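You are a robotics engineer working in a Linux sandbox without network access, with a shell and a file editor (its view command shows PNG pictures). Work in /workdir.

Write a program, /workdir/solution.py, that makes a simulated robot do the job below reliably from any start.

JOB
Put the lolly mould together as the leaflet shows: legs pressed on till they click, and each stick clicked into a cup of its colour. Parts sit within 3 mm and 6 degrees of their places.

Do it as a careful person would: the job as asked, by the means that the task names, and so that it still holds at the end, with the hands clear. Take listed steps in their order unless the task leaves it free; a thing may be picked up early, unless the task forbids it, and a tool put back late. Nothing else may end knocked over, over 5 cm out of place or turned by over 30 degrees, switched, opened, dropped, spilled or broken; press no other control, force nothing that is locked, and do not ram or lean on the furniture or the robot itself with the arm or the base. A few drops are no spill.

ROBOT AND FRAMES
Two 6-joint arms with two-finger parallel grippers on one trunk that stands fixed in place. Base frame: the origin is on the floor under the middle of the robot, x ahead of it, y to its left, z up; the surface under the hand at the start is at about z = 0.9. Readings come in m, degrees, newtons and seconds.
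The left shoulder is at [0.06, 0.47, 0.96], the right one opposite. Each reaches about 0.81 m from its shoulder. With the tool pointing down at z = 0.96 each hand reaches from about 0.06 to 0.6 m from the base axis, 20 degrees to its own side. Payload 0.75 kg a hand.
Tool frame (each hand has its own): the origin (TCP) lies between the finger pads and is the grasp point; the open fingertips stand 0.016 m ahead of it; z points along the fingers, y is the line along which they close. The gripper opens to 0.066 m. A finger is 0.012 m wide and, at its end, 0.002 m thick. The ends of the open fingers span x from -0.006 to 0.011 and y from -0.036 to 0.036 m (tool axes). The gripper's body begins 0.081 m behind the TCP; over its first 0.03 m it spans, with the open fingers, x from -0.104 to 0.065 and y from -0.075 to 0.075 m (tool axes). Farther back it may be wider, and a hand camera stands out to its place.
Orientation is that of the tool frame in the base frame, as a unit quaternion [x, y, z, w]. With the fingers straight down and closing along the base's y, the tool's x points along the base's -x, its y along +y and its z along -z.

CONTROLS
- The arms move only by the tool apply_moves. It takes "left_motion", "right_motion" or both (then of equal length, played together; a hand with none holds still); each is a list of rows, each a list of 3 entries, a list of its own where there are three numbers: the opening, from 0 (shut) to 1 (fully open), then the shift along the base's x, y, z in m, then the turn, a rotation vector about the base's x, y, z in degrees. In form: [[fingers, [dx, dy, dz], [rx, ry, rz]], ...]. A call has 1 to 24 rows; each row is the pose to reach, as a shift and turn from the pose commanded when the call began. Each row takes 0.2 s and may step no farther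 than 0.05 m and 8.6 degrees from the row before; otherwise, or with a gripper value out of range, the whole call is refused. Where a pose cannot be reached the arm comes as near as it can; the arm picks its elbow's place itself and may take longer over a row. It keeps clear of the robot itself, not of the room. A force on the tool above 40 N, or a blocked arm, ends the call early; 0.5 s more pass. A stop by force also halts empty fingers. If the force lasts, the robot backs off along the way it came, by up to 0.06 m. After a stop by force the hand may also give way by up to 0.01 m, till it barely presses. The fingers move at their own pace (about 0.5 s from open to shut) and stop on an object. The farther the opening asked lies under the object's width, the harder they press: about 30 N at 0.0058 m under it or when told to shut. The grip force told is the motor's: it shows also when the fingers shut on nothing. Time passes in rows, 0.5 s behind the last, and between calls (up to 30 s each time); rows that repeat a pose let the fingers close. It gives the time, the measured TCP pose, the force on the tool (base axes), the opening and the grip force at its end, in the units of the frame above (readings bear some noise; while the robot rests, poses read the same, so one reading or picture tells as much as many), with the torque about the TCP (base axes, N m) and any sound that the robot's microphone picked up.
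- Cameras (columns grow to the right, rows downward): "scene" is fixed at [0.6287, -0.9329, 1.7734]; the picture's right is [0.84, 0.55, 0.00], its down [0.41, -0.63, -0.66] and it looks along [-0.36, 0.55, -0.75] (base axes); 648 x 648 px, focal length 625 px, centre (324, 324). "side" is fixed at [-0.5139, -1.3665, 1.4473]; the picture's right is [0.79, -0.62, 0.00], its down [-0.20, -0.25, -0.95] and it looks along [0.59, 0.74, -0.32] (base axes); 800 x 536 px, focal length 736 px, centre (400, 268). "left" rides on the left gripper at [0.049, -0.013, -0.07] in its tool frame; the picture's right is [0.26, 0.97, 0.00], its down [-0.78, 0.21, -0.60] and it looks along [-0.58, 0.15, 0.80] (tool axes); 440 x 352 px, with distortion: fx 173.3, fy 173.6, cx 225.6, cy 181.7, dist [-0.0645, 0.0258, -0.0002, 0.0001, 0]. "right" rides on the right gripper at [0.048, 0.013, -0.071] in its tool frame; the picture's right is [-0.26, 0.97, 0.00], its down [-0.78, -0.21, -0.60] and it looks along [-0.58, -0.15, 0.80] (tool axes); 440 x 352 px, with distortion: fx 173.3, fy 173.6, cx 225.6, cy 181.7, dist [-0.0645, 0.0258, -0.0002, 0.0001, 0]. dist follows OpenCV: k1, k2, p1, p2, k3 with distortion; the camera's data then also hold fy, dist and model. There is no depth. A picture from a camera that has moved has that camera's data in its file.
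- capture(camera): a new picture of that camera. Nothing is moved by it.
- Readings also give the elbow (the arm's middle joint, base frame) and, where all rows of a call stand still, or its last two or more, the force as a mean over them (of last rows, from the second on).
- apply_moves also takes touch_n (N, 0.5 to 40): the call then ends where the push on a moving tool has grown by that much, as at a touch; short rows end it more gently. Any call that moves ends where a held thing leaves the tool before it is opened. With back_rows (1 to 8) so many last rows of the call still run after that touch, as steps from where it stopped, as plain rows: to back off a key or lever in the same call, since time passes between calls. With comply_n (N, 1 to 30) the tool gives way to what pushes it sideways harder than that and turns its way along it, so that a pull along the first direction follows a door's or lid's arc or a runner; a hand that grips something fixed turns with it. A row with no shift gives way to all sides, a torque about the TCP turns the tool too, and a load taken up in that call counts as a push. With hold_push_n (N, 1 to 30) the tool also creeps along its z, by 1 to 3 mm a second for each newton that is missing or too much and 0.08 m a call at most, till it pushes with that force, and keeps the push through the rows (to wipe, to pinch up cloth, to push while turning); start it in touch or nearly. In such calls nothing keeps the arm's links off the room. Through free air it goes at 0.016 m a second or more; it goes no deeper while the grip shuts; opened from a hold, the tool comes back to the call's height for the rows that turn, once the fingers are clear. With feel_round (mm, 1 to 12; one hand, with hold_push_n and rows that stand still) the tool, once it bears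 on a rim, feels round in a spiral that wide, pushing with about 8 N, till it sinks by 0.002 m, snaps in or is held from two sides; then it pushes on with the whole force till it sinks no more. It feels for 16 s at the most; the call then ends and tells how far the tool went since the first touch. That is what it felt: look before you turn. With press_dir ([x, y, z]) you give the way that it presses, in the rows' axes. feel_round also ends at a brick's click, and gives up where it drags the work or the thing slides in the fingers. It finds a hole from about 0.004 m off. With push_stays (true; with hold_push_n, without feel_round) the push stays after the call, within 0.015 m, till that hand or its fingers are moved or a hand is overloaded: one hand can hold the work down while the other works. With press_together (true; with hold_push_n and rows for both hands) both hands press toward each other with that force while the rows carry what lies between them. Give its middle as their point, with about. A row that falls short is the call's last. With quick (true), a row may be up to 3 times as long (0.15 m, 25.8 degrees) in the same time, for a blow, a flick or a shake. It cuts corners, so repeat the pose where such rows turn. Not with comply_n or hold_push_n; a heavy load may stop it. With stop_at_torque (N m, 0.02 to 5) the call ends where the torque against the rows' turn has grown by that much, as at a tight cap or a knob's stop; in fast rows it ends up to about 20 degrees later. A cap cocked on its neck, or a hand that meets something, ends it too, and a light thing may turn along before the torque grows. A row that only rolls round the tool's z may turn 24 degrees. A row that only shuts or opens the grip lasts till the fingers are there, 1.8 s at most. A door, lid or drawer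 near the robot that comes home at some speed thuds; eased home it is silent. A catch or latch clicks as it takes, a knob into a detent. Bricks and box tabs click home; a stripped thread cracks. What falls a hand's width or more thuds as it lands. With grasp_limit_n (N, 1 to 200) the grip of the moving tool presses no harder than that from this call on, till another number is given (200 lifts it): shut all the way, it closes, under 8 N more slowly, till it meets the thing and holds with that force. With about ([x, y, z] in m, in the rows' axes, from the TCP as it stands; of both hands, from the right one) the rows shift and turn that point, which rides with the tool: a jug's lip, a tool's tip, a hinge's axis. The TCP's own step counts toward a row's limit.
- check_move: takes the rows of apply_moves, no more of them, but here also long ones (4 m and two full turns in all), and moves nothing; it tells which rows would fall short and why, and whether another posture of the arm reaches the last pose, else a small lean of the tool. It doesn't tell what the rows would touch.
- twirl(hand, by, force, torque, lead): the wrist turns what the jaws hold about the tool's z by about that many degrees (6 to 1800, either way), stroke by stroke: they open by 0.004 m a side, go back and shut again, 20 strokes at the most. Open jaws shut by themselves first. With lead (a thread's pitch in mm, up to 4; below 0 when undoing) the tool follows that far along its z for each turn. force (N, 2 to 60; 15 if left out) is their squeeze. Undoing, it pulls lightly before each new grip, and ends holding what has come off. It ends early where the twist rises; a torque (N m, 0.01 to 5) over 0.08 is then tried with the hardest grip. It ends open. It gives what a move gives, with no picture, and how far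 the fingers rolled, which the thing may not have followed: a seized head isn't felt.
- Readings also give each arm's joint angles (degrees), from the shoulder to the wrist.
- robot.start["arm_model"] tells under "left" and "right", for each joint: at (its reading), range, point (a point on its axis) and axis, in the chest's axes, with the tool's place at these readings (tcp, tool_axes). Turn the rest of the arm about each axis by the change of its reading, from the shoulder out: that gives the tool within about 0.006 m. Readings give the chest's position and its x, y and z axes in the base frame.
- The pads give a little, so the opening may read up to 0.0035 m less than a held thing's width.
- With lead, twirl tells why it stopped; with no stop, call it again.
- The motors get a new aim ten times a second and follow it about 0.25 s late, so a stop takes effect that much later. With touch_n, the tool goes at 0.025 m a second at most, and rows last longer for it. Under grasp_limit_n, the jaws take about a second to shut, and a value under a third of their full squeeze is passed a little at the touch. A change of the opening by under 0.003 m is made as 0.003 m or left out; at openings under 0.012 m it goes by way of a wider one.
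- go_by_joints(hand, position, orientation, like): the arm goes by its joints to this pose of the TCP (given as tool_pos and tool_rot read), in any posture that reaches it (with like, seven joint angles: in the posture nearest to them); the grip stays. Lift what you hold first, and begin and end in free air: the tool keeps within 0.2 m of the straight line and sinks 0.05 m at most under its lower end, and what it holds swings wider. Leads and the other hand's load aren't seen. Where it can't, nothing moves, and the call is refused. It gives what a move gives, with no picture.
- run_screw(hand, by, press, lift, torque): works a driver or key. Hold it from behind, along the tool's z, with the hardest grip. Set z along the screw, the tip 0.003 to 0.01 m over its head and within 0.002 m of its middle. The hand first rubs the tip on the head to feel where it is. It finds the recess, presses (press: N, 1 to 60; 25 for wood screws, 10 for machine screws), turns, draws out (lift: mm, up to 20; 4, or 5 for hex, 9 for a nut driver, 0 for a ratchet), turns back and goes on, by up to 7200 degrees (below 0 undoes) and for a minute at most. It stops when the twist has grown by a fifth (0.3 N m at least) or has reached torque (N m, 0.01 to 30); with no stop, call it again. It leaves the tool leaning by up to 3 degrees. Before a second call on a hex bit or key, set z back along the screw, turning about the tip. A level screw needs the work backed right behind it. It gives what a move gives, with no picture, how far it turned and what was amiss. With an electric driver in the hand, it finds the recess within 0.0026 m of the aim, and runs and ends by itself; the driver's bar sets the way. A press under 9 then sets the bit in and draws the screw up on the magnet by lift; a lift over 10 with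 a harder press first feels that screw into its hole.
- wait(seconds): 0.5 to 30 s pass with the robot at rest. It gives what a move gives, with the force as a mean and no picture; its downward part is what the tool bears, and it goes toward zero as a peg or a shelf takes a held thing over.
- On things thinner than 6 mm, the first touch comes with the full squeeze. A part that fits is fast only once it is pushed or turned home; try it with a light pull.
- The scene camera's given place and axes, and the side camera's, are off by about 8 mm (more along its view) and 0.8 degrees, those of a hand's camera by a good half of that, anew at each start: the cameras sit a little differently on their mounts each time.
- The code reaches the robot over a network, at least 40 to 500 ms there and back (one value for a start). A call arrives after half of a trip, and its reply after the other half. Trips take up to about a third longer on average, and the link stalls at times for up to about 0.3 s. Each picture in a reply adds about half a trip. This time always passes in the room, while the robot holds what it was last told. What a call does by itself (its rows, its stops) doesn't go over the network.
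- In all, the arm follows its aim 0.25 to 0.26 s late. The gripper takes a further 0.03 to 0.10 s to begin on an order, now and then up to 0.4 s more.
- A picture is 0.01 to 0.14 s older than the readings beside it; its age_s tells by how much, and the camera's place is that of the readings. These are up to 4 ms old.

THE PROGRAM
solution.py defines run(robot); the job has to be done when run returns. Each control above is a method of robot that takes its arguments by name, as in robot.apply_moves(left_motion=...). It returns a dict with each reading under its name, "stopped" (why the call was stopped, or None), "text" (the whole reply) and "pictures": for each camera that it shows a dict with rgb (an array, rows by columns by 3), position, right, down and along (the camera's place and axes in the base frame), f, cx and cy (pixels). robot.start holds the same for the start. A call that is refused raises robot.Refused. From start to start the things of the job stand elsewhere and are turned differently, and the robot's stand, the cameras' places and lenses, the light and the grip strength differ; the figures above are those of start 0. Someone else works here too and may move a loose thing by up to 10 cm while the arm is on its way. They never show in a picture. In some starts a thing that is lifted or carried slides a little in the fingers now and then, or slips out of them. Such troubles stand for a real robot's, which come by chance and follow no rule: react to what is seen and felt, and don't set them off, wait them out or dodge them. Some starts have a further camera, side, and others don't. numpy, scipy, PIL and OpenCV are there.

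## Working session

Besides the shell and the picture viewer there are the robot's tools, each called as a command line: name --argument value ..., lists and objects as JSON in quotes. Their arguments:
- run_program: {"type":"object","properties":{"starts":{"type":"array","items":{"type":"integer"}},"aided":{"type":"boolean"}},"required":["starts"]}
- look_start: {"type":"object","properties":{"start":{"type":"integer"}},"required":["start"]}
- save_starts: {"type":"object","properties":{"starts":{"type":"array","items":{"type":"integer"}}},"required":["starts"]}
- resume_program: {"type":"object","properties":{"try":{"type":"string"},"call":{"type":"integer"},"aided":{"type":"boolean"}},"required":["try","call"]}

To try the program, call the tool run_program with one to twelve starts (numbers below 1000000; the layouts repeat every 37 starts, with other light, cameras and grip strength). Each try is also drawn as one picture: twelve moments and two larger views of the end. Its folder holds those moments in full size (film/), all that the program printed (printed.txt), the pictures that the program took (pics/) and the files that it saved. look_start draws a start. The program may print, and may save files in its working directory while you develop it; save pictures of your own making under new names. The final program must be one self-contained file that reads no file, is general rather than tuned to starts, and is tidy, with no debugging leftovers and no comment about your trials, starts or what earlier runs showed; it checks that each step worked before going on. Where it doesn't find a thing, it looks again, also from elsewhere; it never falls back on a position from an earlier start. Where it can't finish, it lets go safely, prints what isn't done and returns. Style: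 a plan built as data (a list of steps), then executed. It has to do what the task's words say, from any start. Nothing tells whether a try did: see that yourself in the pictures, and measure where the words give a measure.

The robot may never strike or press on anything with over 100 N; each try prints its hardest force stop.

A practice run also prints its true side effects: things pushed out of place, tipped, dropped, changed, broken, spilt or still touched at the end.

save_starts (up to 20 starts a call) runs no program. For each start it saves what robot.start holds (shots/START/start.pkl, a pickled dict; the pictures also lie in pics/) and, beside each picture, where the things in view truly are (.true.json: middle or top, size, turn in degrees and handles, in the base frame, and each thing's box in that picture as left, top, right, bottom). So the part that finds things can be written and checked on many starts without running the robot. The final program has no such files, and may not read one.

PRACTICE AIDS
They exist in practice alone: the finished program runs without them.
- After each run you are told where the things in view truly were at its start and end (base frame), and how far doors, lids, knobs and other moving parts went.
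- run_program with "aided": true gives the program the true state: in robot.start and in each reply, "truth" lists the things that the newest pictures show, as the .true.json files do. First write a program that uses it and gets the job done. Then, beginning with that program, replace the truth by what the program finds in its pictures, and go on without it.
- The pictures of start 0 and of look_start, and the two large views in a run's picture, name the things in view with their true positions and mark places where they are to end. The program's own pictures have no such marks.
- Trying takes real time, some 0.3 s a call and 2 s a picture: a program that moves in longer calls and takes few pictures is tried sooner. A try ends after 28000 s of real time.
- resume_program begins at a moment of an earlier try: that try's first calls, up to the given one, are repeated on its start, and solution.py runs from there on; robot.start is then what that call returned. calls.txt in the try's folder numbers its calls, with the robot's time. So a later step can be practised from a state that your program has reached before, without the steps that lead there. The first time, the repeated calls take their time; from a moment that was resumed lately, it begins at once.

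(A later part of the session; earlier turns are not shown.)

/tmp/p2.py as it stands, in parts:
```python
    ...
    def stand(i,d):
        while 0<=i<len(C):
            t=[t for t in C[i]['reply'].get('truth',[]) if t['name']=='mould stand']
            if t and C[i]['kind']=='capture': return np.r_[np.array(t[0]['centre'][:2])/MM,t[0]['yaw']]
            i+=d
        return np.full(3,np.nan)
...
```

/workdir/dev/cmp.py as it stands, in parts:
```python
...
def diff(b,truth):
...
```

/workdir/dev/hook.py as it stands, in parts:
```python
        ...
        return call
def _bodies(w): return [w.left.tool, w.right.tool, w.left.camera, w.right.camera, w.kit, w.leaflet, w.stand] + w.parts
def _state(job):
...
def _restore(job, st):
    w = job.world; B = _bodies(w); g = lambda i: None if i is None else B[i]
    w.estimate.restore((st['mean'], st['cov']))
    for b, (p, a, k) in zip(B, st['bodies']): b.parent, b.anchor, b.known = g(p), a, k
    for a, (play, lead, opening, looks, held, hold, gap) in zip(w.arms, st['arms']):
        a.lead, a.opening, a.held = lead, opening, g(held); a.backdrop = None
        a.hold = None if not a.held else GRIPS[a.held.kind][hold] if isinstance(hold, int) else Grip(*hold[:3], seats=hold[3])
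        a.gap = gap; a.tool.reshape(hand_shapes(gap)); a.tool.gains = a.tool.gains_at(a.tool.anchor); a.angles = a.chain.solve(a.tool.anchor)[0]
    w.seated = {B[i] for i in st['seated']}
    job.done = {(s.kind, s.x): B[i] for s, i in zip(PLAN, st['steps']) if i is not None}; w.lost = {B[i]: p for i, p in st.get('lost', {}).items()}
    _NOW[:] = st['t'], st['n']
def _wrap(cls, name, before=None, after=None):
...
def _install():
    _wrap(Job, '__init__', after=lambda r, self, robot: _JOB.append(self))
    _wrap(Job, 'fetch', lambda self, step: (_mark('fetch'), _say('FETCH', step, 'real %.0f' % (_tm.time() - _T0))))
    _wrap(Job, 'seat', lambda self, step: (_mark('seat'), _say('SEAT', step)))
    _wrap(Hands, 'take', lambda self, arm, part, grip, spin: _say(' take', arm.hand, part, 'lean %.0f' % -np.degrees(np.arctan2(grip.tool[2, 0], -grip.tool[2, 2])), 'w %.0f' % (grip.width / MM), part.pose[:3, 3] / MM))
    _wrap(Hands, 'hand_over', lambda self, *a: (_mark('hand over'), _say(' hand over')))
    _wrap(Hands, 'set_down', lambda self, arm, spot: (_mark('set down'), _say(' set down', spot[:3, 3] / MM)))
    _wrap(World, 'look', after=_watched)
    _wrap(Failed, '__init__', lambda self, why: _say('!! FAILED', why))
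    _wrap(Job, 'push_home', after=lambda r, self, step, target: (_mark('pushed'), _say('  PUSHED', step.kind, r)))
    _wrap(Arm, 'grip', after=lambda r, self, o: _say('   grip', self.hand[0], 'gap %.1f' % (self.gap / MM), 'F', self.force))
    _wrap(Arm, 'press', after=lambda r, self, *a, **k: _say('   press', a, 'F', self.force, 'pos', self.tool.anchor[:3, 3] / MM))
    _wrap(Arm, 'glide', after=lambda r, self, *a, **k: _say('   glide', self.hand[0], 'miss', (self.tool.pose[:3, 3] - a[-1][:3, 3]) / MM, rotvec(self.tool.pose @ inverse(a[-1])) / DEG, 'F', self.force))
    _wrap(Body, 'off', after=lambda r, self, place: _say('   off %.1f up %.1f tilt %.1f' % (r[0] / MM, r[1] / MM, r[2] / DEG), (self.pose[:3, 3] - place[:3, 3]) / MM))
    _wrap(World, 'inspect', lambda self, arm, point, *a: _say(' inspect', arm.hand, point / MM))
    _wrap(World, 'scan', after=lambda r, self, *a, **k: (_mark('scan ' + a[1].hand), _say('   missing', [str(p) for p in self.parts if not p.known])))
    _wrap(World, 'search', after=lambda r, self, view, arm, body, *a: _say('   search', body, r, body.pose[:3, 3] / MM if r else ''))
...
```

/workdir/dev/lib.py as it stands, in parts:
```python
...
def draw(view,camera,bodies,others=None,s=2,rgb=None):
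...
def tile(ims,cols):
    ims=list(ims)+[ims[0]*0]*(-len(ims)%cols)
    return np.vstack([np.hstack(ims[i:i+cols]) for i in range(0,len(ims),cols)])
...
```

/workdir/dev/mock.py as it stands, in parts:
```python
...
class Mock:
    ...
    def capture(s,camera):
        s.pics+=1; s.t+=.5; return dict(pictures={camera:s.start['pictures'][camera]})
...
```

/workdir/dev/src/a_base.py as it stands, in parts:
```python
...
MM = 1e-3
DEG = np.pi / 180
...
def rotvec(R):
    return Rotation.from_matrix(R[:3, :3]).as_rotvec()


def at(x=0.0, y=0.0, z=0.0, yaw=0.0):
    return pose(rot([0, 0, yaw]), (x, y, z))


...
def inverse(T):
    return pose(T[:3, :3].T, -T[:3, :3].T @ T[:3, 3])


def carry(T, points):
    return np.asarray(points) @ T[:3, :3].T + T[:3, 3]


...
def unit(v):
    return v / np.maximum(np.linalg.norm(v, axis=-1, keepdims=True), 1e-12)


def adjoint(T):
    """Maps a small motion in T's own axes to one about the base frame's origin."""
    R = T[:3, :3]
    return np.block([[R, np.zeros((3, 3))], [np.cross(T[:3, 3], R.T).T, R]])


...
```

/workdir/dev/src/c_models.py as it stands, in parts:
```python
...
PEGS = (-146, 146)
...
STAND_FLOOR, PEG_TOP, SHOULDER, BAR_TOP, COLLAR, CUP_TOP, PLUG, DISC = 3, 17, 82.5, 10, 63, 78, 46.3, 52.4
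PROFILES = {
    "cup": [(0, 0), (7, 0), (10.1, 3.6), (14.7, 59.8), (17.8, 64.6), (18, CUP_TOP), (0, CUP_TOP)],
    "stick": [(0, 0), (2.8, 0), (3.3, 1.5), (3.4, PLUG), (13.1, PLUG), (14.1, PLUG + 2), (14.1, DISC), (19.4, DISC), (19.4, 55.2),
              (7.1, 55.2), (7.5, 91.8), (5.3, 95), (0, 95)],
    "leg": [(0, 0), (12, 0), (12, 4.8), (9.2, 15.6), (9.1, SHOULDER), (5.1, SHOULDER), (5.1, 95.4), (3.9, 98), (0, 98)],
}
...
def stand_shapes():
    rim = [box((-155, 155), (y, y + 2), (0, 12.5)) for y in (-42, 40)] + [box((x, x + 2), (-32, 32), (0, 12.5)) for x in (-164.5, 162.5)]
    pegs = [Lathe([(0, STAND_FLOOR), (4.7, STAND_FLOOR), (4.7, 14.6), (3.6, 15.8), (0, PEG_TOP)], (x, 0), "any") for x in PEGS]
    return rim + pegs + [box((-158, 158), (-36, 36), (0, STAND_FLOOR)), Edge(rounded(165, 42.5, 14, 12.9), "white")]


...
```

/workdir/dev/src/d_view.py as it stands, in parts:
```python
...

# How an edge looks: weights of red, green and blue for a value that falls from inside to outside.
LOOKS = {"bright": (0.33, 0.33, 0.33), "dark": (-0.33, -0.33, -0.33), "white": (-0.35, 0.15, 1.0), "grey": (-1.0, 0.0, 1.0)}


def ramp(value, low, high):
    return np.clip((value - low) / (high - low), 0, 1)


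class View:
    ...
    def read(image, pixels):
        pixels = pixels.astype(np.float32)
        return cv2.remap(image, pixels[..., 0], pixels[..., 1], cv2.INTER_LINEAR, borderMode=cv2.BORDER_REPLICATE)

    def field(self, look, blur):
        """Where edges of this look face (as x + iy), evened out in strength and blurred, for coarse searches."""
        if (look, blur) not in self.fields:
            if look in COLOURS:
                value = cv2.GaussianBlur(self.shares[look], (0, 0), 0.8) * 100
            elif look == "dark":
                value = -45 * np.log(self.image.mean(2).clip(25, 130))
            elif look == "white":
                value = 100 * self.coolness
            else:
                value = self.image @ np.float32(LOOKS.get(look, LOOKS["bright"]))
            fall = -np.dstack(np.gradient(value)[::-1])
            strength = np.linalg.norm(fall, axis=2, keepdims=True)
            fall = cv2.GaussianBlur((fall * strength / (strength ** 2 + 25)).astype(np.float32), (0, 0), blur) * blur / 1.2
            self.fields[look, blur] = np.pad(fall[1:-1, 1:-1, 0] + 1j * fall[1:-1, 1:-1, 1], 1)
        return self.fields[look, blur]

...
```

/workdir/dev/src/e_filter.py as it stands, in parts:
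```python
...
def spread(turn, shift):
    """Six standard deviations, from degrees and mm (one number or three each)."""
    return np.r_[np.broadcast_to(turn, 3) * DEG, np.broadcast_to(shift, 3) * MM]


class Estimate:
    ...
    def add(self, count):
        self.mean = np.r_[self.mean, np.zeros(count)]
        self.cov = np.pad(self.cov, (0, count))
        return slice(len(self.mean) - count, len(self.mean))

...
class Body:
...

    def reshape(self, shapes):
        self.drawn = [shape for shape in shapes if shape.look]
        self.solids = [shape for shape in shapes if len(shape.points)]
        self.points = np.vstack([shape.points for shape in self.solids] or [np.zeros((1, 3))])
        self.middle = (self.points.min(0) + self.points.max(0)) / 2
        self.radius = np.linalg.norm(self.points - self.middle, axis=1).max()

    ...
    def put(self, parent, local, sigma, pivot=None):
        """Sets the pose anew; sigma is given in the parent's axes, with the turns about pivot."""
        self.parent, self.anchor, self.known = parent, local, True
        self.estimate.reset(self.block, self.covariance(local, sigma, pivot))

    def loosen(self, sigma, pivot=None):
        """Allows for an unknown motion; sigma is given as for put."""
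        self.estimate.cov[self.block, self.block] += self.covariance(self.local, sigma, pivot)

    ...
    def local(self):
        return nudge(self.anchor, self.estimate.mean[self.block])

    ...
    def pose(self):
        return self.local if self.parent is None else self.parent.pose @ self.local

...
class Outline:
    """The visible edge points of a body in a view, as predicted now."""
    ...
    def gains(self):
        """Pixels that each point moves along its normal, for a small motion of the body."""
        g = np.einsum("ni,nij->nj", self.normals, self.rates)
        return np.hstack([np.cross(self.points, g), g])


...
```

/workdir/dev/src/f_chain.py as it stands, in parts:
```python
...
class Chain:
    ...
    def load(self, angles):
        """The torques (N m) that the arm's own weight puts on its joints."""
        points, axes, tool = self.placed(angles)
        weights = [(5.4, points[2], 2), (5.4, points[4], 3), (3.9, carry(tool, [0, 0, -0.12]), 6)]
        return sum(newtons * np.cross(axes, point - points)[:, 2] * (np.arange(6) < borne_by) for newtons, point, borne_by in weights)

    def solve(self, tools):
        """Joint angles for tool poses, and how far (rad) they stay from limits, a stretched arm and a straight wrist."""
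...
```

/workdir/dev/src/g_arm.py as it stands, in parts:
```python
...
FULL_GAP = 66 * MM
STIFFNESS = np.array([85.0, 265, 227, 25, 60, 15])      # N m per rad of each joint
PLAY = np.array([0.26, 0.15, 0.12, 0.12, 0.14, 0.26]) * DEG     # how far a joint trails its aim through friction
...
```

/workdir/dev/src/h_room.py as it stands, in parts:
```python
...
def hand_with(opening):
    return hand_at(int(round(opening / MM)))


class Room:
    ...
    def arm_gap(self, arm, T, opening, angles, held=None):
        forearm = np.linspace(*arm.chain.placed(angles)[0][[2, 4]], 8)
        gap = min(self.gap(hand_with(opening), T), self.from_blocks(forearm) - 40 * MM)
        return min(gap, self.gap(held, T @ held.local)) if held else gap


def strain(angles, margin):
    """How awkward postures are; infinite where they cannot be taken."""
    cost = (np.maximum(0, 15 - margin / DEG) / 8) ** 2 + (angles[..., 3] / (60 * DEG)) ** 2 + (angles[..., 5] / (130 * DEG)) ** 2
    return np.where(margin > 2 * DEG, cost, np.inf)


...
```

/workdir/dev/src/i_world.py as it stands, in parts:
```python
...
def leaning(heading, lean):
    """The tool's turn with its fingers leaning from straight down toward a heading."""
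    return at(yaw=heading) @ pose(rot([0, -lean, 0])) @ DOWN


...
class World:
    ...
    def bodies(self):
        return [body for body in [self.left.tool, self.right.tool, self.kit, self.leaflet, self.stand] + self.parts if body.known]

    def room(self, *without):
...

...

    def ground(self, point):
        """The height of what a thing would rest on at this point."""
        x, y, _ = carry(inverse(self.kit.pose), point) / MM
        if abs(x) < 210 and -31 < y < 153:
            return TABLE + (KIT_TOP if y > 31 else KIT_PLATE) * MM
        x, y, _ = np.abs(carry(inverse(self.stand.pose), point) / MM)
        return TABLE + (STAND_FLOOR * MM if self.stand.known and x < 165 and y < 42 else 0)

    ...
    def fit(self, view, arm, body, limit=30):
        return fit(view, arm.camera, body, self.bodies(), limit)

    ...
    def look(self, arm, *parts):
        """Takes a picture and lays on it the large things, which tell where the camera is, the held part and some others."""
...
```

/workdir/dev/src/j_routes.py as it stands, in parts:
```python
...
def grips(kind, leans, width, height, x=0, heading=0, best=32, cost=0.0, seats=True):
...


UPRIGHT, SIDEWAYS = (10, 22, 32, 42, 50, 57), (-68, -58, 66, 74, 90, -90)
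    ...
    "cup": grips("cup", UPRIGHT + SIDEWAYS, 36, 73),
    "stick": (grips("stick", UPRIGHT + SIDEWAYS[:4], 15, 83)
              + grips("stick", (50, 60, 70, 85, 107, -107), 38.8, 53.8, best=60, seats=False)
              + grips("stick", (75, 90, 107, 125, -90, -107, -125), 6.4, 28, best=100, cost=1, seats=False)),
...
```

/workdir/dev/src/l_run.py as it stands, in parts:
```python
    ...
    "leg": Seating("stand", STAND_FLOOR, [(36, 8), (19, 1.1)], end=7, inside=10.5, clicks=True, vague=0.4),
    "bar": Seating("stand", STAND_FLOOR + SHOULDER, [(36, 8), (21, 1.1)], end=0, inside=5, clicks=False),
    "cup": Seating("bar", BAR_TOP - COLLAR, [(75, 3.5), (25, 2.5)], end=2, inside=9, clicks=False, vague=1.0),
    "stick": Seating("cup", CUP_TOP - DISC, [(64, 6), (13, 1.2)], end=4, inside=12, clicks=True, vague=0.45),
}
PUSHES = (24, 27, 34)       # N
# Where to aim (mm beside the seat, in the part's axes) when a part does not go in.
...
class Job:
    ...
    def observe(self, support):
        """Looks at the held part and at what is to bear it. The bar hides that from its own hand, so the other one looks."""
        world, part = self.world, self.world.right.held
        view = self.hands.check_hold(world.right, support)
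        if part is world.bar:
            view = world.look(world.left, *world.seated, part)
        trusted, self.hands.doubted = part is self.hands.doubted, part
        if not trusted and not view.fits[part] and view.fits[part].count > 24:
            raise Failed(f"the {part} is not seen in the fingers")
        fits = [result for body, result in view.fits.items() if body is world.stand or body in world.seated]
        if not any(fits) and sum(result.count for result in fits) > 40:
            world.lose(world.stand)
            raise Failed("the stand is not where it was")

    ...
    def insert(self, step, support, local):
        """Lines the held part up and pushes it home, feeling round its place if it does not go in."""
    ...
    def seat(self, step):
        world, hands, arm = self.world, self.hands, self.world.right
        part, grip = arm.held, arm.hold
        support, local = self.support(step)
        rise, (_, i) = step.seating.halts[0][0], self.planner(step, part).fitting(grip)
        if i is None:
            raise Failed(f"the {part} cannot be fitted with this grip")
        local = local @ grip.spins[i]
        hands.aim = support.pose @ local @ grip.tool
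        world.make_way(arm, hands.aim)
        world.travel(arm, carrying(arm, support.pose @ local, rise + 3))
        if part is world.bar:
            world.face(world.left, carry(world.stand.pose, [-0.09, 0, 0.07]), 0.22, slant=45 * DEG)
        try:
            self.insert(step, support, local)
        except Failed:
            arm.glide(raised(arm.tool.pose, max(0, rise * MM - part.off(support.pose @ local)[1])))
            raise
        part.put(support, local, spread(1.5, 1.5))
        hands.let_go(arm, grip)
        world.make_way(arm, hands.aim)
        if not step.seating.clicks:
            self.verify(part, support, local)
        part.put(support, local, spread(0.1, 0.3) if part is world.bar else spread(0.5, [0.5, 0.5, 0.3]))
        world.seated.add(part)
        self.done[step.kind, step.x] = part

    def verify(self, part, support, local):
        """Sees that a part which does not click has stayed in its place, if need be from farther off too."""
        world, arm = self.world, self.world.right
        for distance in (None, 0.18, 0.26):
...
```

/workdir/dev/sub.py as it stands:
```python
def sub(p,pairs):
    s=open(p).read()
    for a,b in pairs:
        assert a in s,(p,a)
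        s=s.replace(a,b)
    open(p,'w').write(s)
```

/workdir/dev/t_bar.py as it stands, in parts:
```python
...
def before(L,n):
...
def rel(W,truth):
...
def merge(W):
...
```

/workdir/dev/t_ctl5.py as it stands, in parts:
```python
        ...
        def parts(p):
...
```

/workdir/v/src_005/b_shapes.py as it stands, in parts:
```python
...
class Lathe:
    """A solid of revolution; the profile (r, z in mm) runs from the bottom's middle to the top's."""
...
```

```bash
cd /workdir/dev; cat > /tmp/b2.py <<'E'
import sys; sys.path.insert(0,'/workdir/dev')
from t_bar import *
ims=[]
for run,n in (('008_start5',69),('008_start62',70)):
    L=load(run)
    for mode in (0,1):
        job,rep=before(L,n); W=job.world; merge(W); arm=W.left
        v=arm.capture()
        if mode:
            for s in W.stand.drawn:
                if isinstance(s,Lathe): s.look='white'
        for k in range(3):
            W.left.tool.loosen(spread(1.0,3)); f=W.fit(v,arm,W.stand)
        e=inverse(arm.tool.anchor)@arm.tool.pose
        print(run,mode,'%.2f/%d'%(f.score,f.count),'err',rotvec(e)/DEG,e[:3,3]/MM,'cam',arm.camera.pose[:3,3]/MM, 'dist',v.distortion,v.focal,v.centre)
        W.bar.loosen(spread(2,4)); f=W.fit(v,arm,W.bar); W.bar.loosen(spread(1,2)); f=W.fit(v,arm,W.bar)
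        print('   bar',f.score,rel(W,rep['truth']),diff(W.bar,rep['truth']),diff(W.stand,rep['truth']))
        im=draw(v,arm.camera,[W.stand,W.bar],W.bodies(),s=4,rgb=rep['pictures']['left']['rgb']); ims.append(im[0:680,440:1320])
cv2.imwrite('/workdir/v/a.png',tile(ims,2))
E
python3 /tmp/b2.py
```

```text
008_start5 0 0.82/177 err [-0.4 +1.1 +1.6] [-6.0 -3.6 -0.4] cam [ +312.9   +57.4 +1116.7] dist [-0.1 +0.0 -0.0 +0.0 +0.0] [+173.3 +173.6] [+225.6 +181.7]
   bar 0.9900497512437811 [-0.9 +4.4 -3.4 +4.5] bar[-0.3 -1.4 -0.4]y+0.4t1.4/0.0 sta[-2.9 +3.1 +0.8]y-0.5
008_start5 1 0.71/181 err [-0.2 +1.0 +1.4] [-5.3 -2.1 -2.2] cam [ +313.3   +59.8 +1117.4] dist [-0.1 +0.0 -0.0 +0.0 +0.0] [+173.3 +173.6] [+225.6 +181.7]
   bar 0.9900497512437811 [-1.1 +1.1 -3.2 +1.2] bar[-0.2 +0.3 +0.9]y+0.4t1.4/0.0 sta[-2.7 +1.6 +0.8]y-0.4
008_start62 0 0.80/183 err [+0.3 -2.1 +1.5] [-8.1 -3.8 +0.4] cam [ +286.2   -68.5 +1071.3] dist [-0.1 +0.0 -0.0 +0.0 +0.0] [+173.3 +173.6] [+225.6 +181.7]
   bar 0.9663865546218487 [-1.7 +1.6 -2.8 +1.7] bar[+5.6 -0.2 -1.5]y+0.1t6.3/7.0 sta[+3.4 +1.6 +0.9]y+0.0
008_start62 1 0.64/185 err [+0.0 -2.8 +2.0] [-7.0 -5.0 +1.2] cam [ +285.1   -68.9 +1068.9] dist [-0.1 +0.0 -0.0 +0.0 +0.0] [+173.3 +173.6] [+225.6 +181.7]
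   bar 0.9670781893004116 [-0.3 +2.5 -1.4 +2.6] bar[+4.4 -1.0 -0.5]y-0.1t6.8/7.0 sta[+3.6 +1.7 +0.9]y+0.0
```

View /workdir/v/a.png

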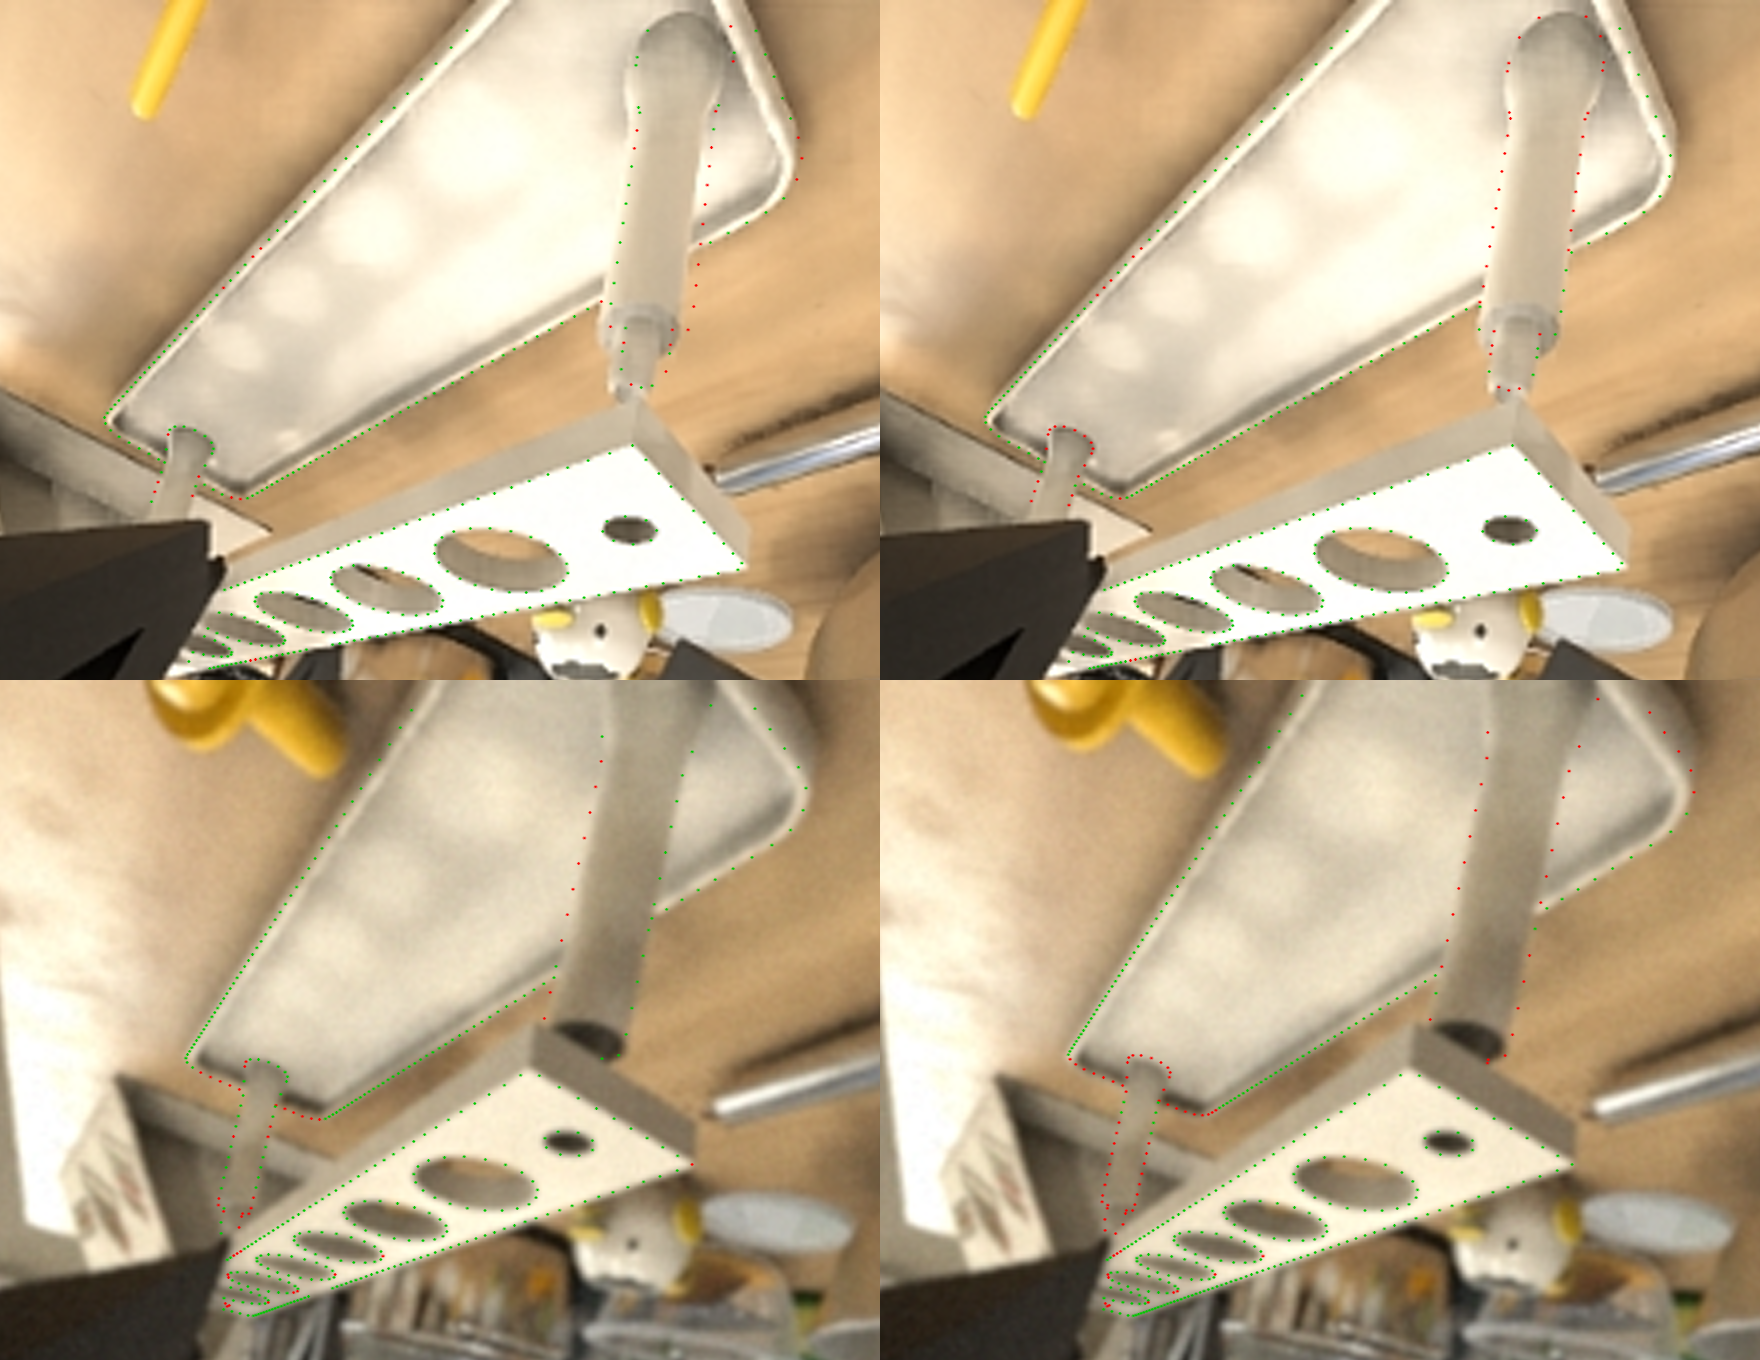

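```bash
cd /workdir/dev; python3 - <<'E'
from sub import sub
sub('src/d_view.py',[('''            elif look == "white":
                value = 100 * self.coolness''','''            elif look in ("white", "pale"):
                value = 100 * self.coolness'''),
('''            elif look == "white":
                coolness = self.read(self.coolness, lines[chosen])
                gate[chosen] = ramp(coolness[:, :-8] - coolness[:, 8:], 0.04, 0.14)''','''            elif look in ("white", "pale"):
                coolness = self.read(self.coolness, lines[chosen])
                gate[chosen] = ramp(coolness[:, :-8] - coolness[:, 8:], 0.04, 0.14).clip(PALE * (look == "pale"))'''),
('''def ramp(''','''PALE = 0.4
def ramp(''')])
E
cat > /tmp/b3.py <<'E'
import sys; sys.path.insert(0,'/workdir/dev')
from t_bar import *
import lib
def merge2(W,z0):
    legs=[p for p in W.seated if p.kind=='leg']
    prof=[(r,z+STAND_FLOOR) for r,z in PROFILES['leg']]
    top=[(0,z0),(9.1,z0)]+prof[4:] if z0 else prof
    W.stand.reshape(stand_shapes()+[Lathe(prof,(x,0)) for x in PEGS if z0]+[Lathe(top,(x,0),'pale') for x in PEGS])
    for p in legs: W.seated.remove(p); p.known=False
for run,ns in (('008_start5',(69,72,76,79,86,99)),('008_start62',(70,73)),('007_start32',(134,137))):
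    L=load(run)
    for n in ns:
        s=f'{run[-4:]} {n}'
        for mode in range(4):
            job,rep=before(L,n); W=job.world; lib.PALE=[.4,.4,.15,.15][mode]
            if mode==0:
                for p in W.seated: p.reshape([Lathe(PROFILES['leg'],look='pale')])
            else: merge2(W,[0,0,0,50][mode])
            W.stand.loosen(spread([0,0,.6],[2.5,2.5,0]))
            v=W.look(W.left,*W.seated,W.bar); f=v.fits[W.stand]; s+=' | %s %.2f'%(rel(W,rep['truth']),f.score)
        print(s)
E
python3 /tmp/b3.py
```

```text
art5 69 | [+0.6 +3.1 -1.2 +3.2] 0.94 | [-0.1 +0.9 -1.7 +1.0] 0.83 | [+0.0 +0.9 -1.6 +1.0] 0.72 | [+0.2 +0.8 -1.5 +0.9] 0.87
art5 72 | [+1.3 +2.7 -1.4 +2.8] 0.81 | [+1.2 +2.8 -1.4 +2.9] 0.72 | [+1.8 +2.6 -0.6 +2.7] 0.60 | [+1.3 +2.7 -1.4 +2.8] 0.72
art5 76 | [+0.4 +2.6 -2.6 +2.7] 0.73 | [+0.2 +0.2 -2.8 +0.3] 0.65 | [-0.1 +1.7 -2.7 +1.8] 0.53 | [+0.2 +0.3 -3.0 +0.4] 0.66
art5 79 | [+1.2 +2.9 -3.0 +3.1] 0.92 | [+1.1 +2.9 -2.9 +3.1] 0.73 | [+0.8 +2.0 -1.5 +2.1] 0.57 | [+1.2 +2.8 -3.0 +3.0] 0.74
art5 86 | [+1.4 -0.2 -3.2 -0.0] 0.77 | [+1.3 +2.3 -3.1 +2.4] 0.65 | [-0.4 +0.5 -4.3 +0.6] 0.52 | [+1.3 -0.2 -3.2 -0.0] 0.67
art5 99 | [+0.7 +0.6 -2.8 +0.7] 0.92 | [+0.5 +0.6 -2.7 +0.7] 0.75 | [+1.3 -1.0 -2.2 -0.9] 0.63 | [+0.6 +0.6 -2.8 +0.7] 0.78
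rt62 70 | [+0.1 +1.8 -2.5 +1.8] 0.95 | [-0.4 +1.2 -2.4 +1.2] 0.74 | [-0.3 +1.1 -2.4 +1.2] 0.66 | [-0.4 +1.5 -2.8 +1.6] 0.73
rt62 73 | [+0.2 +1.6 -2.1 +1.7] 0.94 | [-0.3 +1.6 -2.4 +1.6] 0.78 | [-0.2 +1.6 -2.5 +1.7] 0.69 | [-0.2 +1.6 -2.5 +1.6] 0.75
rt32 134 | [+1.3 +0.6 +0.2 +0.6] 0.91 | [+0.6 +0.6 -0.1 +0.6] 0.76 | [+0.9 -0.7 +0.3 -0.7] 0.63 | [+0.8 +0.7 -0.2 +0.7] 0.72
rt32 137 | [+1.1 -0.1 -0.4 -0.1] 0.91 | [+0.9 -0.2 -0.5 -0.2] 0.78 | [+1.5 -0.4 +0.8 -0.4] 0.61 | [+1.1 -0.2 -0.7 -0.2] 0.74
```

```bash
cd /workdir/dev; cat > /tmp/b4.py <<'E'
import sys; sys.path.insert(0,'/workdir/dev')
from t_bar import *
def sig(W,T):
    cam=SimpleNamespace(pose=T@W.left.camera.local); me=SimpleNamespace(**vars(hand_with(FULL_GAP)),pose=T)
    scr=[me,W.right.tool,W.bar,W.stand]; c=pose(t=carry(W.stand.pose,[0,0,.1]))
    # unknowns: camera(6), stand (yaw,x,y), bar(6)
    info=np.diag(np.r_[spread(.6,3),spread(1,4)[2:5],spread(1,4)]**-2); n=[]
    for k,b in enumerate((W.stand,W.bar)):
        g=Outline(W.left.lens,cam,b,scr).gains()@adjoint(c); n.append(len(g))
        G=np.hstack([-g,g[:,2:5]*(k==0),g*(k==1)]); info=info+G.T@G/.5**2/np.sqrt(max(1,len(g)/12))
    C=np.linalg.inv(info); D=np.zeros((3,15)); D[:,6:9]=np.eye(3); D[:,11:14]=-np.eye(3); D[0]*=.146
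    return np.sqrt(np.diag(D@C@D.T))/MM,n
for run,n in (('008_start5',69),('008_start62',70),('007_start32',134)):
    L=load(run); job,rep=before(L,n); W=job.world; merge(W); arm=W.left
    print(run,'stand',W.stand.pose[:3,3]/MM,'now',*sig(W,arm.tool.pose)); room=W.room(arm.tool); res=[]
    sight=unit(np.array([-.15,.05,1]))
    for px,pz in ((-.09,.07),(-.12,.04),(-.05,.05),(0,.05)):
      point=carry(W.stand.pose,[px,0,pz])
      for h,lean,d in product(np.arange(-90,21,15),(10,22,34,46,58),(.17,.22,.28,.34)):
        T=at(*point)@leaning(h*DEG,lean*DEG)@at(*(-arm.camera.local[:3,3]-sight*d)); q,m=arm.chain.solve(T); st=strain(q,m)
        if st<8 and room.arm_gap(arm,T,FULL_GAP,q)>.03:
            s,c=sig(W,T); res.append((np.linalg.norm(s),px,pz,h,lean,d,float(st),s,c))
    res.sort(key=lambda r:r[0])
    for r in res[:8]: print('  %.2f pt %.2f %.2f head %d lean %d d %.2f strain %.1f'%r[:7],*r[7:])
E
python3 /tmp/b4.py
```

```text
008_start5 stand [+411.2 -165.1 +900.3] now [+0.8 +0.7 +0.9] [180, 203]
  1.04 pt -0.09 0.07 head -75 lean 34 d 0.22 strain 0.1 [+0.4 +0.6 +0.8] [119, 233]
  1.06 pt 0.00 0.05 head -75 lean 46 d 0.28 strain 0.2 [+0.5 +0.6 +0.7] [151, 235]
  1.09 pt -0.09 0.07 head -90 lean 34 d 0.22 strain 1.8 [+0.4 +0.5 +0.9] [100, 243]
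  1.10 pt -0.09 0.07 head -60 lean 34 d 0.22 strain 0.0 [+0.6 +0.7 +0.7] [118, 219]
  1.12 pt 0.00 0.05 head -90 lean 46 d 0.28 strain 0.5 [+0.4 +0.5 +0.9] [59, 261]
  1.14 pt 0.00 0.05 head -60 lean 46 d 0.28 strain 0.0 [+0.8 +0.6 +0.4] [196, 211]
  1.15 pt -0.05 0.05 head -75 lean 34 d 0.28 strain 0.1 [+0.5 +0.7 +0.8] [109, 218]
  1.20 pt -0.05 0.05 head -60 lean 34 d 0.28 strain 0.0 [+0.7 +0.8 +0.6] [171, 204]
008_start62 stand [+370.6 -335.3 +900.4] now [+0.6 +0.7 +1.4] [185, 241]
  1.35 pt 0.00 0.05 head -75 lean 58 d 0.28 strain 0.1 [+0.5 +0.7 +1.1] [178, 268]
  1.39 pt 0.00 0.05 head -60 lean 58 d 0.28 strain 0.2 [+0.9 +0.8 +0.7] [203, 247]
  1.66 pt -0.05 0.05 head -90 lean 58 d 0.28 strain 0.7 [+0.4 +0.5 +1.5] [117, 254]
  1.75 pt -0.09 0.07 head -45 lean 58 d 0.22 strain 0.6 [+1.1 +0.9 +1.0] [219, 208]
  1.78 pt -0.12 0.04 head -75 lean 46 d 0.22 strain 0.1 [+0.4 +0.6 +1.6] [157, 242]
  1.79 pt -0.09 0.07 head -90 lean 58 d 0.22 strain 0.6 [+0.4 +0.5 +1.7] [108, 271]
  1.80 pt -0.09 0.07 head -75 lean 58 d 0.22 strain 0.2 [+0.5 +0.7 +1.6] [161, 250]
  1.86 pt -0.09 0.07 head -75 lean 46 d 0.28 strain 0.3 [+0.5 +0.8 +1.6] [121, 219]
007_start32 stand [+526.2 -153.3 +900.3] now [+1.2 +0.8 +0.8] [224, 133]
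  1.02 pt -0.09 0.07 head -15 lean 46 d 0.22 strain 1.2 [+0.7 +0.6 +0.4] [231, 259]
  1.07 pt 0.00 0.05 head -60 lean 46 d 0.28 strain 0.0 [+0.7 +0.7 +0.4] [189, 262]
  1.26 pt -0.09 0.07 head -30 lean 46 d 0.22 strain 0.2 [+0.9 +0.7 +0.4] [241, 212]
  1.30 pt 0.00 0.05 head -45 lean 46 d 0.28 strain 0.0 [+1.1 +0.7 +0.3] [227, 236]
  1.38 pt -0.12 0.04 head -15 lean 46 d 0.22 strain 0.6 [+1.0 +0.9 +0.3] [244, 151]
  1.41 pt -0.05 0.05 head -30 lean 46 d 0.28 strain 0.3 [+1.0 +0.9 +0.4] [224, 202]
  1.45 pt -0.09 0.07 head -15 lean 46 d 0.28 strain 0.5 [+1.0 +0.9 +0.5] [217, 227]
  1.53 pt -0.09 0.07 head -75 lean 46 d 0.22 strain 0.4 [+0.5 +0.7 +1.3] [143, 242]
```

```bash
cd /workdir/dev; python3 - <<'E'
from sub import sub
sub('src/d_view.py',[('PALE = 0.4\ndef ramp(','def ramp('),('.clip(PALE * (look == "pale"))','.clip(0.4 * (look == "pale"))'),
('''# How an edge looks: weights of red, green and blue for a value that falls from inside to outside.
''','''# How an edge looks: weights of red, green and blue for a value that falls from inside to outside.
# Other looks are a colour's name, "any" for every edge, and "pale", which prefers those against the wood.
''')])
sub('src/f_chain.py',[('(5.4, points[4], 3), (3.9, carry','(3.1, points[4], 3), (6.2, carry')])
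sub('src/g_arm.py',[('np.array([85.0, 265, 227, 25, 60, 15])      #','np.array([100.0, 265, 227, 50, 92, 15])     #')])
sub('src/e_filter.py',[('''    def reshape(self, shapes):
''','''    def reshape(self, shapes):
        self.shapes = list(shapes)
''')])
sub('src/i_world.py',[('''    def ground(self, point):''','''    def join(self, leg, x):
        """A leg that has clicked onto the peg at x (mm) counts as a piece of the stand."""
        self.parts.remove(leg)
        self.stand.reshape(self.stand.shapes + [Lathe([(r, z + STAND_FLOOR) for r, z in PROFILES["leg"]], (x, 0), "pale")])

    def ground(self, point):''')])
sub('src/j_routes.py',[('''grips("stick", UPRIGHT + SIDEWAYS[:4], 15, 83)
''','''grips("stick", UPRIGHT, 15, 83) + grips("stick", SIDEWAYS[:4], 15, 83, cost=3)
''')])
sub('src/l_run.py',[('[(36, 8), (21, 1.1)], end=0','[(48, 8), (21, 1.1)], end=0'),
('end=4, inside=12, clicks=True','end=0, inside=3.2, clicks=True'),
('PUSHES = (24, 27, 34) ','PUSHES = (23, 27, 32) '),
('world.look(world.left, *world.seated, part)','world.look(world.left, part)'),
('carry(world.stand.pose, [-0.09, 0, 0.07]), 0.22, slant=45 * DEG','carry(world.stand.pose, [-0.05, 0, 0.05]), 0.27, slant=45 * DEG'),
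('''        part.put(support, local, spread(0.1, 0.3) if part is world.bar else spread(0.5, [0.5, 0.5, 0.3]))
        world.seated.add(part)
        self.done[step.kind, step.x] = part
''','''        part.put(support, local, spread(0.1, 0.3) if part is world.bar else spread(0.5, [0.5, 0.5, 0.3]))
        self.done[step.kind, step.x] = part
        if step.kind == "leg":
            world.join(part, step.x)
        else:
            world.seated.add(part)
''')])
sub('hook.py',[('def _bodies(w): return [w.left.tool, w.right.tool, w.left.camera, w.right.camera, w.kit, w.leaflet, w.stand] + w.parts',
'def _bodies(w): return w.__dict__.setdefault("_B", [w.left.tool, w.right.tool, w.left.camera, w.right.camera, w.kit, w.leaflet, w.stand] + w.parts)'),
("    _NOW[:] = st['t'], st['n']","    for (k, x), p in job.done.items():\n        if k == 'leg' and p not in w.seated: w.join(p, x)\n    _NOW[:] = st['t'], st['n']"),
("after=lambda r, self, robot: _JOB.append(self))","after=lambda r, self, robot: (_JOB.append(self), _bodies(self.world)))")])
E
python3 build.py; (python3 mock.py 5 14 & python3 mock.py 23 32 & wait) 2>&1 | tail; nproc
```

```text
2012 lines
5 cpu 106 calls 267 pics 80 robot 598 s []
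23 cpu 121 calls 245 pics 76 robot 565 s []
32 cpu 87 calls 282 pics 84 robot 669 s []
14 cpu 103 calls 271 pics 82 robot 610 s []
2
```

run_program --starts '[66,51,60,73]' --aided true

```text
start 66: the program ran to its end; ended at 782 s after 341 calls; force stops 0; side effects: none; picture: runs/009_start66/film.png
truly, at the start (base frame, m): mould stand middle [0.394, -0.332, 0.908], turned -106.0 degrees; holder bar middle [0.356, 0.12, 0.919], turned -90.0 degrees; lolly cup middle [0.477, 0.15, 0.943], turned -90.0 degrees; lolly cup middle [0.438, -0.112, 0.939], turned -136.0 degrees; lolly cup middle [0.477, 0.27, 0.943], turned -90.0 degrees; lolly cup middle [0.477, 0.09, 0.943], turned -90.0 degrees; lolly cup middle [0.477, 0.21, 0.943], turned -90.0 degrees; lolly cup middle [0.477, 0.03, 0.943], turned -90.0 degrees; stand leg middle [0.353, 0.311, 0.955], turned -90.0 degrees; stand leg middle [0.353, -0.071, 0.955], turned -90.0 degrees; lolly stick middle [0.533, 0.117, 0.921], turned 100.0 degrees; lolly stick middle [0.417, 0.21, 0.951], turned -90.0 degrees; lolly stick middle [0.417, 0.09, 0.951], turned -90.0 degrees; lolly stick middle [0.417, 0.27, 0.951], turned -90.0 degrees; lolly stick middle [0.415, 0.028, 0.952], turned -105.0 degrees; lolly stick middle [0.417, 0.15, 0.951], turned -90.0 degrees
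truly, at the end (base frame, m): mould stand middle [0.402, -0.332, 0.908], turned -106.0 degrees; holder bar middle [0.402, -0.331, 0.991], turned -106.0 degrees; lolly cup middle [0.408, -0.31, 0.971], turned -120.0 degrees; lolly cup middle [0.383, -0.394, 0.971], turned -138.0 degrees; lolly cup middle [0.434, -0.224, 0.971], turned -129.0 degrees; lolly cup middle [0.371, -0.435, 0.971], turned -137.0 degrees; lolly cup middle [0.42, -0.266, 0.971], turned -126.0 degrees; lolly cup middle [0.397, -0.352, 0.971], turned -122.0 degrees; stand leg middle [0.443, -0.192, 0.953], turned -90.0 degrees; stand leg middle [0.362, -0.472, 0.953], turned -134.0 degrees; lolly stick middle [0.371, -0.435, 1.006], turned 75.0 degrees; lolly stick middle [0.42, -0.266, 1.006], turned -137.0 degrees; lolly stick middle [0.397, -0.352, 1.006], turned 178.0 degrees; lolly stick middle [0.408, -0.31, 1.006], turned -76.0 degrees; lolly stick middle [0.383, -0.394, 1.006], turned -166.0 degrees; lolly stick middle [0.434, -0.224, 1.006], turned 164.0 degrees
The mould is put together.
calls 341 robot s 782.2 real s 2089

start 51: the program ran to its end; ended at 1149 s after 526 calls; force stops 1, the hardest at 40 N; side effects: none; picture: runs/009_start51/film.png
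truly, at the start (base frame, m): mould stand middle [0.465, -0.175, 0.908], turned -93.0 degrees; holder bar middle [0.391, 0.231, 0.919], turned -88.0 degrees; lolly cup middle [0.511, 0.265, 0.943], turned -88.0 degrees; lolly cup middle [0.516, 0.085, 0.943], turned -88.0 degrees; lolly cup middle [0.507, 0.385, 0.943], turned -88.0 degrees; lolly cup middle [0.512, 0.205, 0.943], turned -88.0 degrees; lolly cup middle [0.509, 0.325, 0.943], turned -88.0 degrees; lolly cup middle [0.514, 0.145, 0.943], turned -88.0 degrees; stand leg middle [0.382, 0.422, 0.955], turned -88.0 degrees; stand leg middle [0.393, 0.04, 0.955], turned -88.0 degrees; lolly stick middle [0.454, 0.143, 0.951], turned -88.0 degrees; lolly stick middle [0.449, 0.323, 0.951], turned -88.0 degrees; lolly stick middle [0.584, 0.191, 0.921], turned -99.0 degrees; lolly stick middle [0.447, 0.383, 0.951], turned -88.0 degrees; lolly stick middle [0.456, 0.083, 0.951], turned -88.0 degrees; lolly stick middle [0.451, 0.263, 0.951], turned -88.0 degrees
truly, at the end (base frame, m): mould stand middle [0.475, -0.165, 0.908], turned -95.0 degrees; holder bar middle [0.475, -0.165, 0.991], turned -95.0 degrees; lolly cup middle [0.477, -0.142, 0.971], turned -143.0 degrees; lolly cup middle [0.468, -0.229, 0.971], turned -71.0 degrees; lolly cup middle [0.483, -0.054, 0.971], turned -123.0 degrees; lolly cup middle [0.467, -0.274, 0.971], turned -125.0 degrees; lolly cup middle [0.479, -0.098, 0.971], turned -141.0 degrees; lolly cup middle [0.473, -0.185, 0.971], turned -112.0 degrees; stand leg middle [0.486, -0.02, 0.953], turned -109.0 degrees; stand leg middle [0.463, -0.311, 0.953], turned 131.0 degrees; lolly stick middle [0.467, -0.274, 1.006], turned 160.0 degrees; lolly stick middle [0.479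, -0.098, 1.006], turned -155.0 degrees; lolly stick middle [0.473, -0.185, 1.006], turned -63.0 degrees; lolly stick middle [0.477, -0.142, 1.006], turned -124.0 degrees; lolly stick middle [0.468, -0.229, 1.006], turned -140.0 degrees; lolly stick middle [0.483, -0.054, 1.006], turned 41.0 degrees
yellow cup at -66 mm: the yellow cup is not where it was
yellow stick at -66 mm: the yellow stick is not where it was
teal stick at -22 mm: the teal stick is not where it was
pink stick at 22 mm: the pink stick is not where it was
yellow stick at 66 mm: no stick could be taken
yellow stick at 66 mm: the yellow stick is not where it was
yellow stick at 66 mm: the fingers missed the yellow stick
yellow stick at 66 mm: the yellow stick is not where it was
yellow stick at 66 mm: the right arm stopped: stopped in row 1 (right hand): the force on the tool passed its limit at 40 N (the readings are from after the stop); the commanded pose is now the measured one
yellow stick at 66 mm: the yellow stick is not where it was
The mould is put together.
calls 526 robot s 1149.2 real s 3170

start 60: the program ran to its end; ended at 945 s after 419 calls; force stops 0; side effects: none; picture: runs/009_start60/film.png
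truly, at the start (base frame, m): mould stand middle [0.444, -0.307, 0.908], turned -95.0 degrees; holder bar middle [0.406, 0.17, 0.919], turned -90.0 degrees; lolly cup middle [0.527, 0.2, 0.943], turned -90.0 degrees; lolly cup middle [0.527, 0.02, 0.943], turned -90.0 degrees; lolly cup middle [0.527, 0.32, 0.943], turned -90.0 degrees; lolly cup middle [0.527, 0.14, 0.943], turned -90.0 degrees; lolly cup middle [0.527, 0.26, 0.943], turned -90.0 degrees; lolly cup middle [0.349, 0.229, 0.939], turned 0.0 degrees; stand leg middle [0.403, 0.361, 0.955], turned -90.0 degrees; stand leg middle [0.403, -0.021, 0.955], turned -90.0 degrees; lolly stick middle [0.467, 0.08, 0.951], turned -90.0 degrees; lolly stick middle [0.467, 0.26, 0.951], turned -90.0 degrees; lolly stick middle [0.467, 0.14, 0.951], turned -90.0 degrees; lolly stick middle [0.467, 0.32, 0.951], turned -90.0 degrees; lolly stick middle [0.467, 0.02, 0.951], turned -90.0 degrees; lolly stick middle [0.467, 0.2, 0.951], turned -90.0 degrees
truly, at the end (base frame, m): mould stand middle [0.445, -0.291, 0.908], turned -93.0 degrees; holder bar middle [0.444, -0.29, 0.991], turned -93.0 degrees; lolly cup middle [0.446, -0.268, 0.971], turned -92.0 degrees; lolly cup middle [0.44, -0.356, 0.971], turned 132.0 degrees; lolly cup middle [0.45, -0.181, 0.971], turned -124.0 degrees; lolly cup middle [0.437, -0.399, 0.971], turned -140.0 degrees; lolly cup middle [0.447, -0.224, 0.971], turned -140.0 degrees; lolly cup middle [0.442, -0.311, 0.971], turned -10.0 degrees; stand leg middle [0.453, -0.145, 0.953], turned 161.0 degrees; stand leg middle [0.436, -0.436, 0.953], turned 146.0 degrees; lolly stick middle [0.437, -0.399, 1.006], turned -153.0 degrees; lolly stick middle [0.447, -0.224, 1.006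], turned -155.0 degrees; lolly stick middle [0.442, -0.311, 1.006], turned 148.0 degrees; lolly stick middle [0.446, -0.268, 1.006], turned -124.0 degrees; lolly stick middle [0.44, -0.356, 1.006], turned -124.0 degrees; lolly stick middle [0.45, -0.181, 1.006], turned 148.0 degrees
pink stick at 22 mm: the pink stick is not where it was
teal stick at 110 mm: a move was refused: row 5 steps farther than a row can; nothing moved
The mould is put together.
calls 418 robot s 945.2 real s 2652

start 73: the program ran to its end; ended at 783 s after 371 calls; force stops 0; side effects: none; picture: runs/009_start73/film.png
truly, at the start (base frame, m): mould stand middle [0.279, -0.224, 0.908], turned 91.0 degrees; holder bar middle [0.301, 0.229, 0.919], turned -90.0 degrees; lolly cup middle [0.488, 0.192, 0.939], turned -92.0 degrees; lolly cup middle [0.422, 0.079, 0.943], turned -90.0 degrees; lolly cup middle [0.421, 0.379, 0.943], turned -90.0 degrees; lolly cup middle [0.422, 0.199, 0.943], turned -90.0 degrees; lolly cup middle [0.422, 0.319, 0.943], turned -90.0 degrees; lolly cup middle [0.4, -0.027, 0.939], turned 112.0 degrees; stand leg middle [0.297, 0.42, 0.955], turned -90.0 degrees; stand leg middle [0.298, 0.038, 0.955], turned -90.0 degrees; lolly stick middle [0.362, 0.139, 0.951], turned -90.0 degrees; lolly stick middle [0.362, 0.319, 0.951], turned -90.0 degrees; lolly stick middle [0.362, 0.199, 0.951], turned -90.0 degrees; lolly stick middle [0.361, 0.379, 0.951], turned -90.0 degrees; lolly stick middle [0.428, -0.228, 0.92], turned 130.0 degrees; lolly stick middle [0.362, 0.259, 0.951], turned -90.0 degrees
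truly, at the end (base frame, m): mould stand middle [0.288, -0.221, 0.908], turned 90.0 degrees; holder bar middle [0.288, -0.22, 0.991], turned -90.0 degrees; lolly cup middle [0.286, -0.329, 0.971], turned -154.0 degrees; lolly cup middle [0.287, -0.287, 0.971], turned -86.0 degrees; lolly cup middle [0.288, -0.111, 0.971], turned -119.0 degrees; lolly cup middle [0.287, -0.197, 0.971], turned -106.0 degrees; lolly cup middle [0.289, -0.153, 0.971], turned -107.0 degrees; lolly cup middle [0.287, -0.24, 0.971], turned 112.0 degrees; stand leg middle [0.288, -0.075, 0.953], turned -105.0 degrees; stand leg middle [0.288, -0.367, 0.953], turned -74.0 degrees; lolly stick middle [0.286, -0.329, 1.006], turned -119.0 degrees; lolly stick middle [0.289, -0.153, 1.006], turned -150.0 degrees; lolly stick middle [0.287, -0.24, 1.006], turned 165.0 degrees; lolly stick middle [0.287, -0.197, 1.006], turned -60.0 degrees; lolly stick middle [0.287, -0.287, 1.006], turned 136.0 degrees; lolly stick middle [0.288, -0.111, 1.006], turned 151.0 degrees
The mould is put together.
calls 371 robot s 783.2 real s 2236
```

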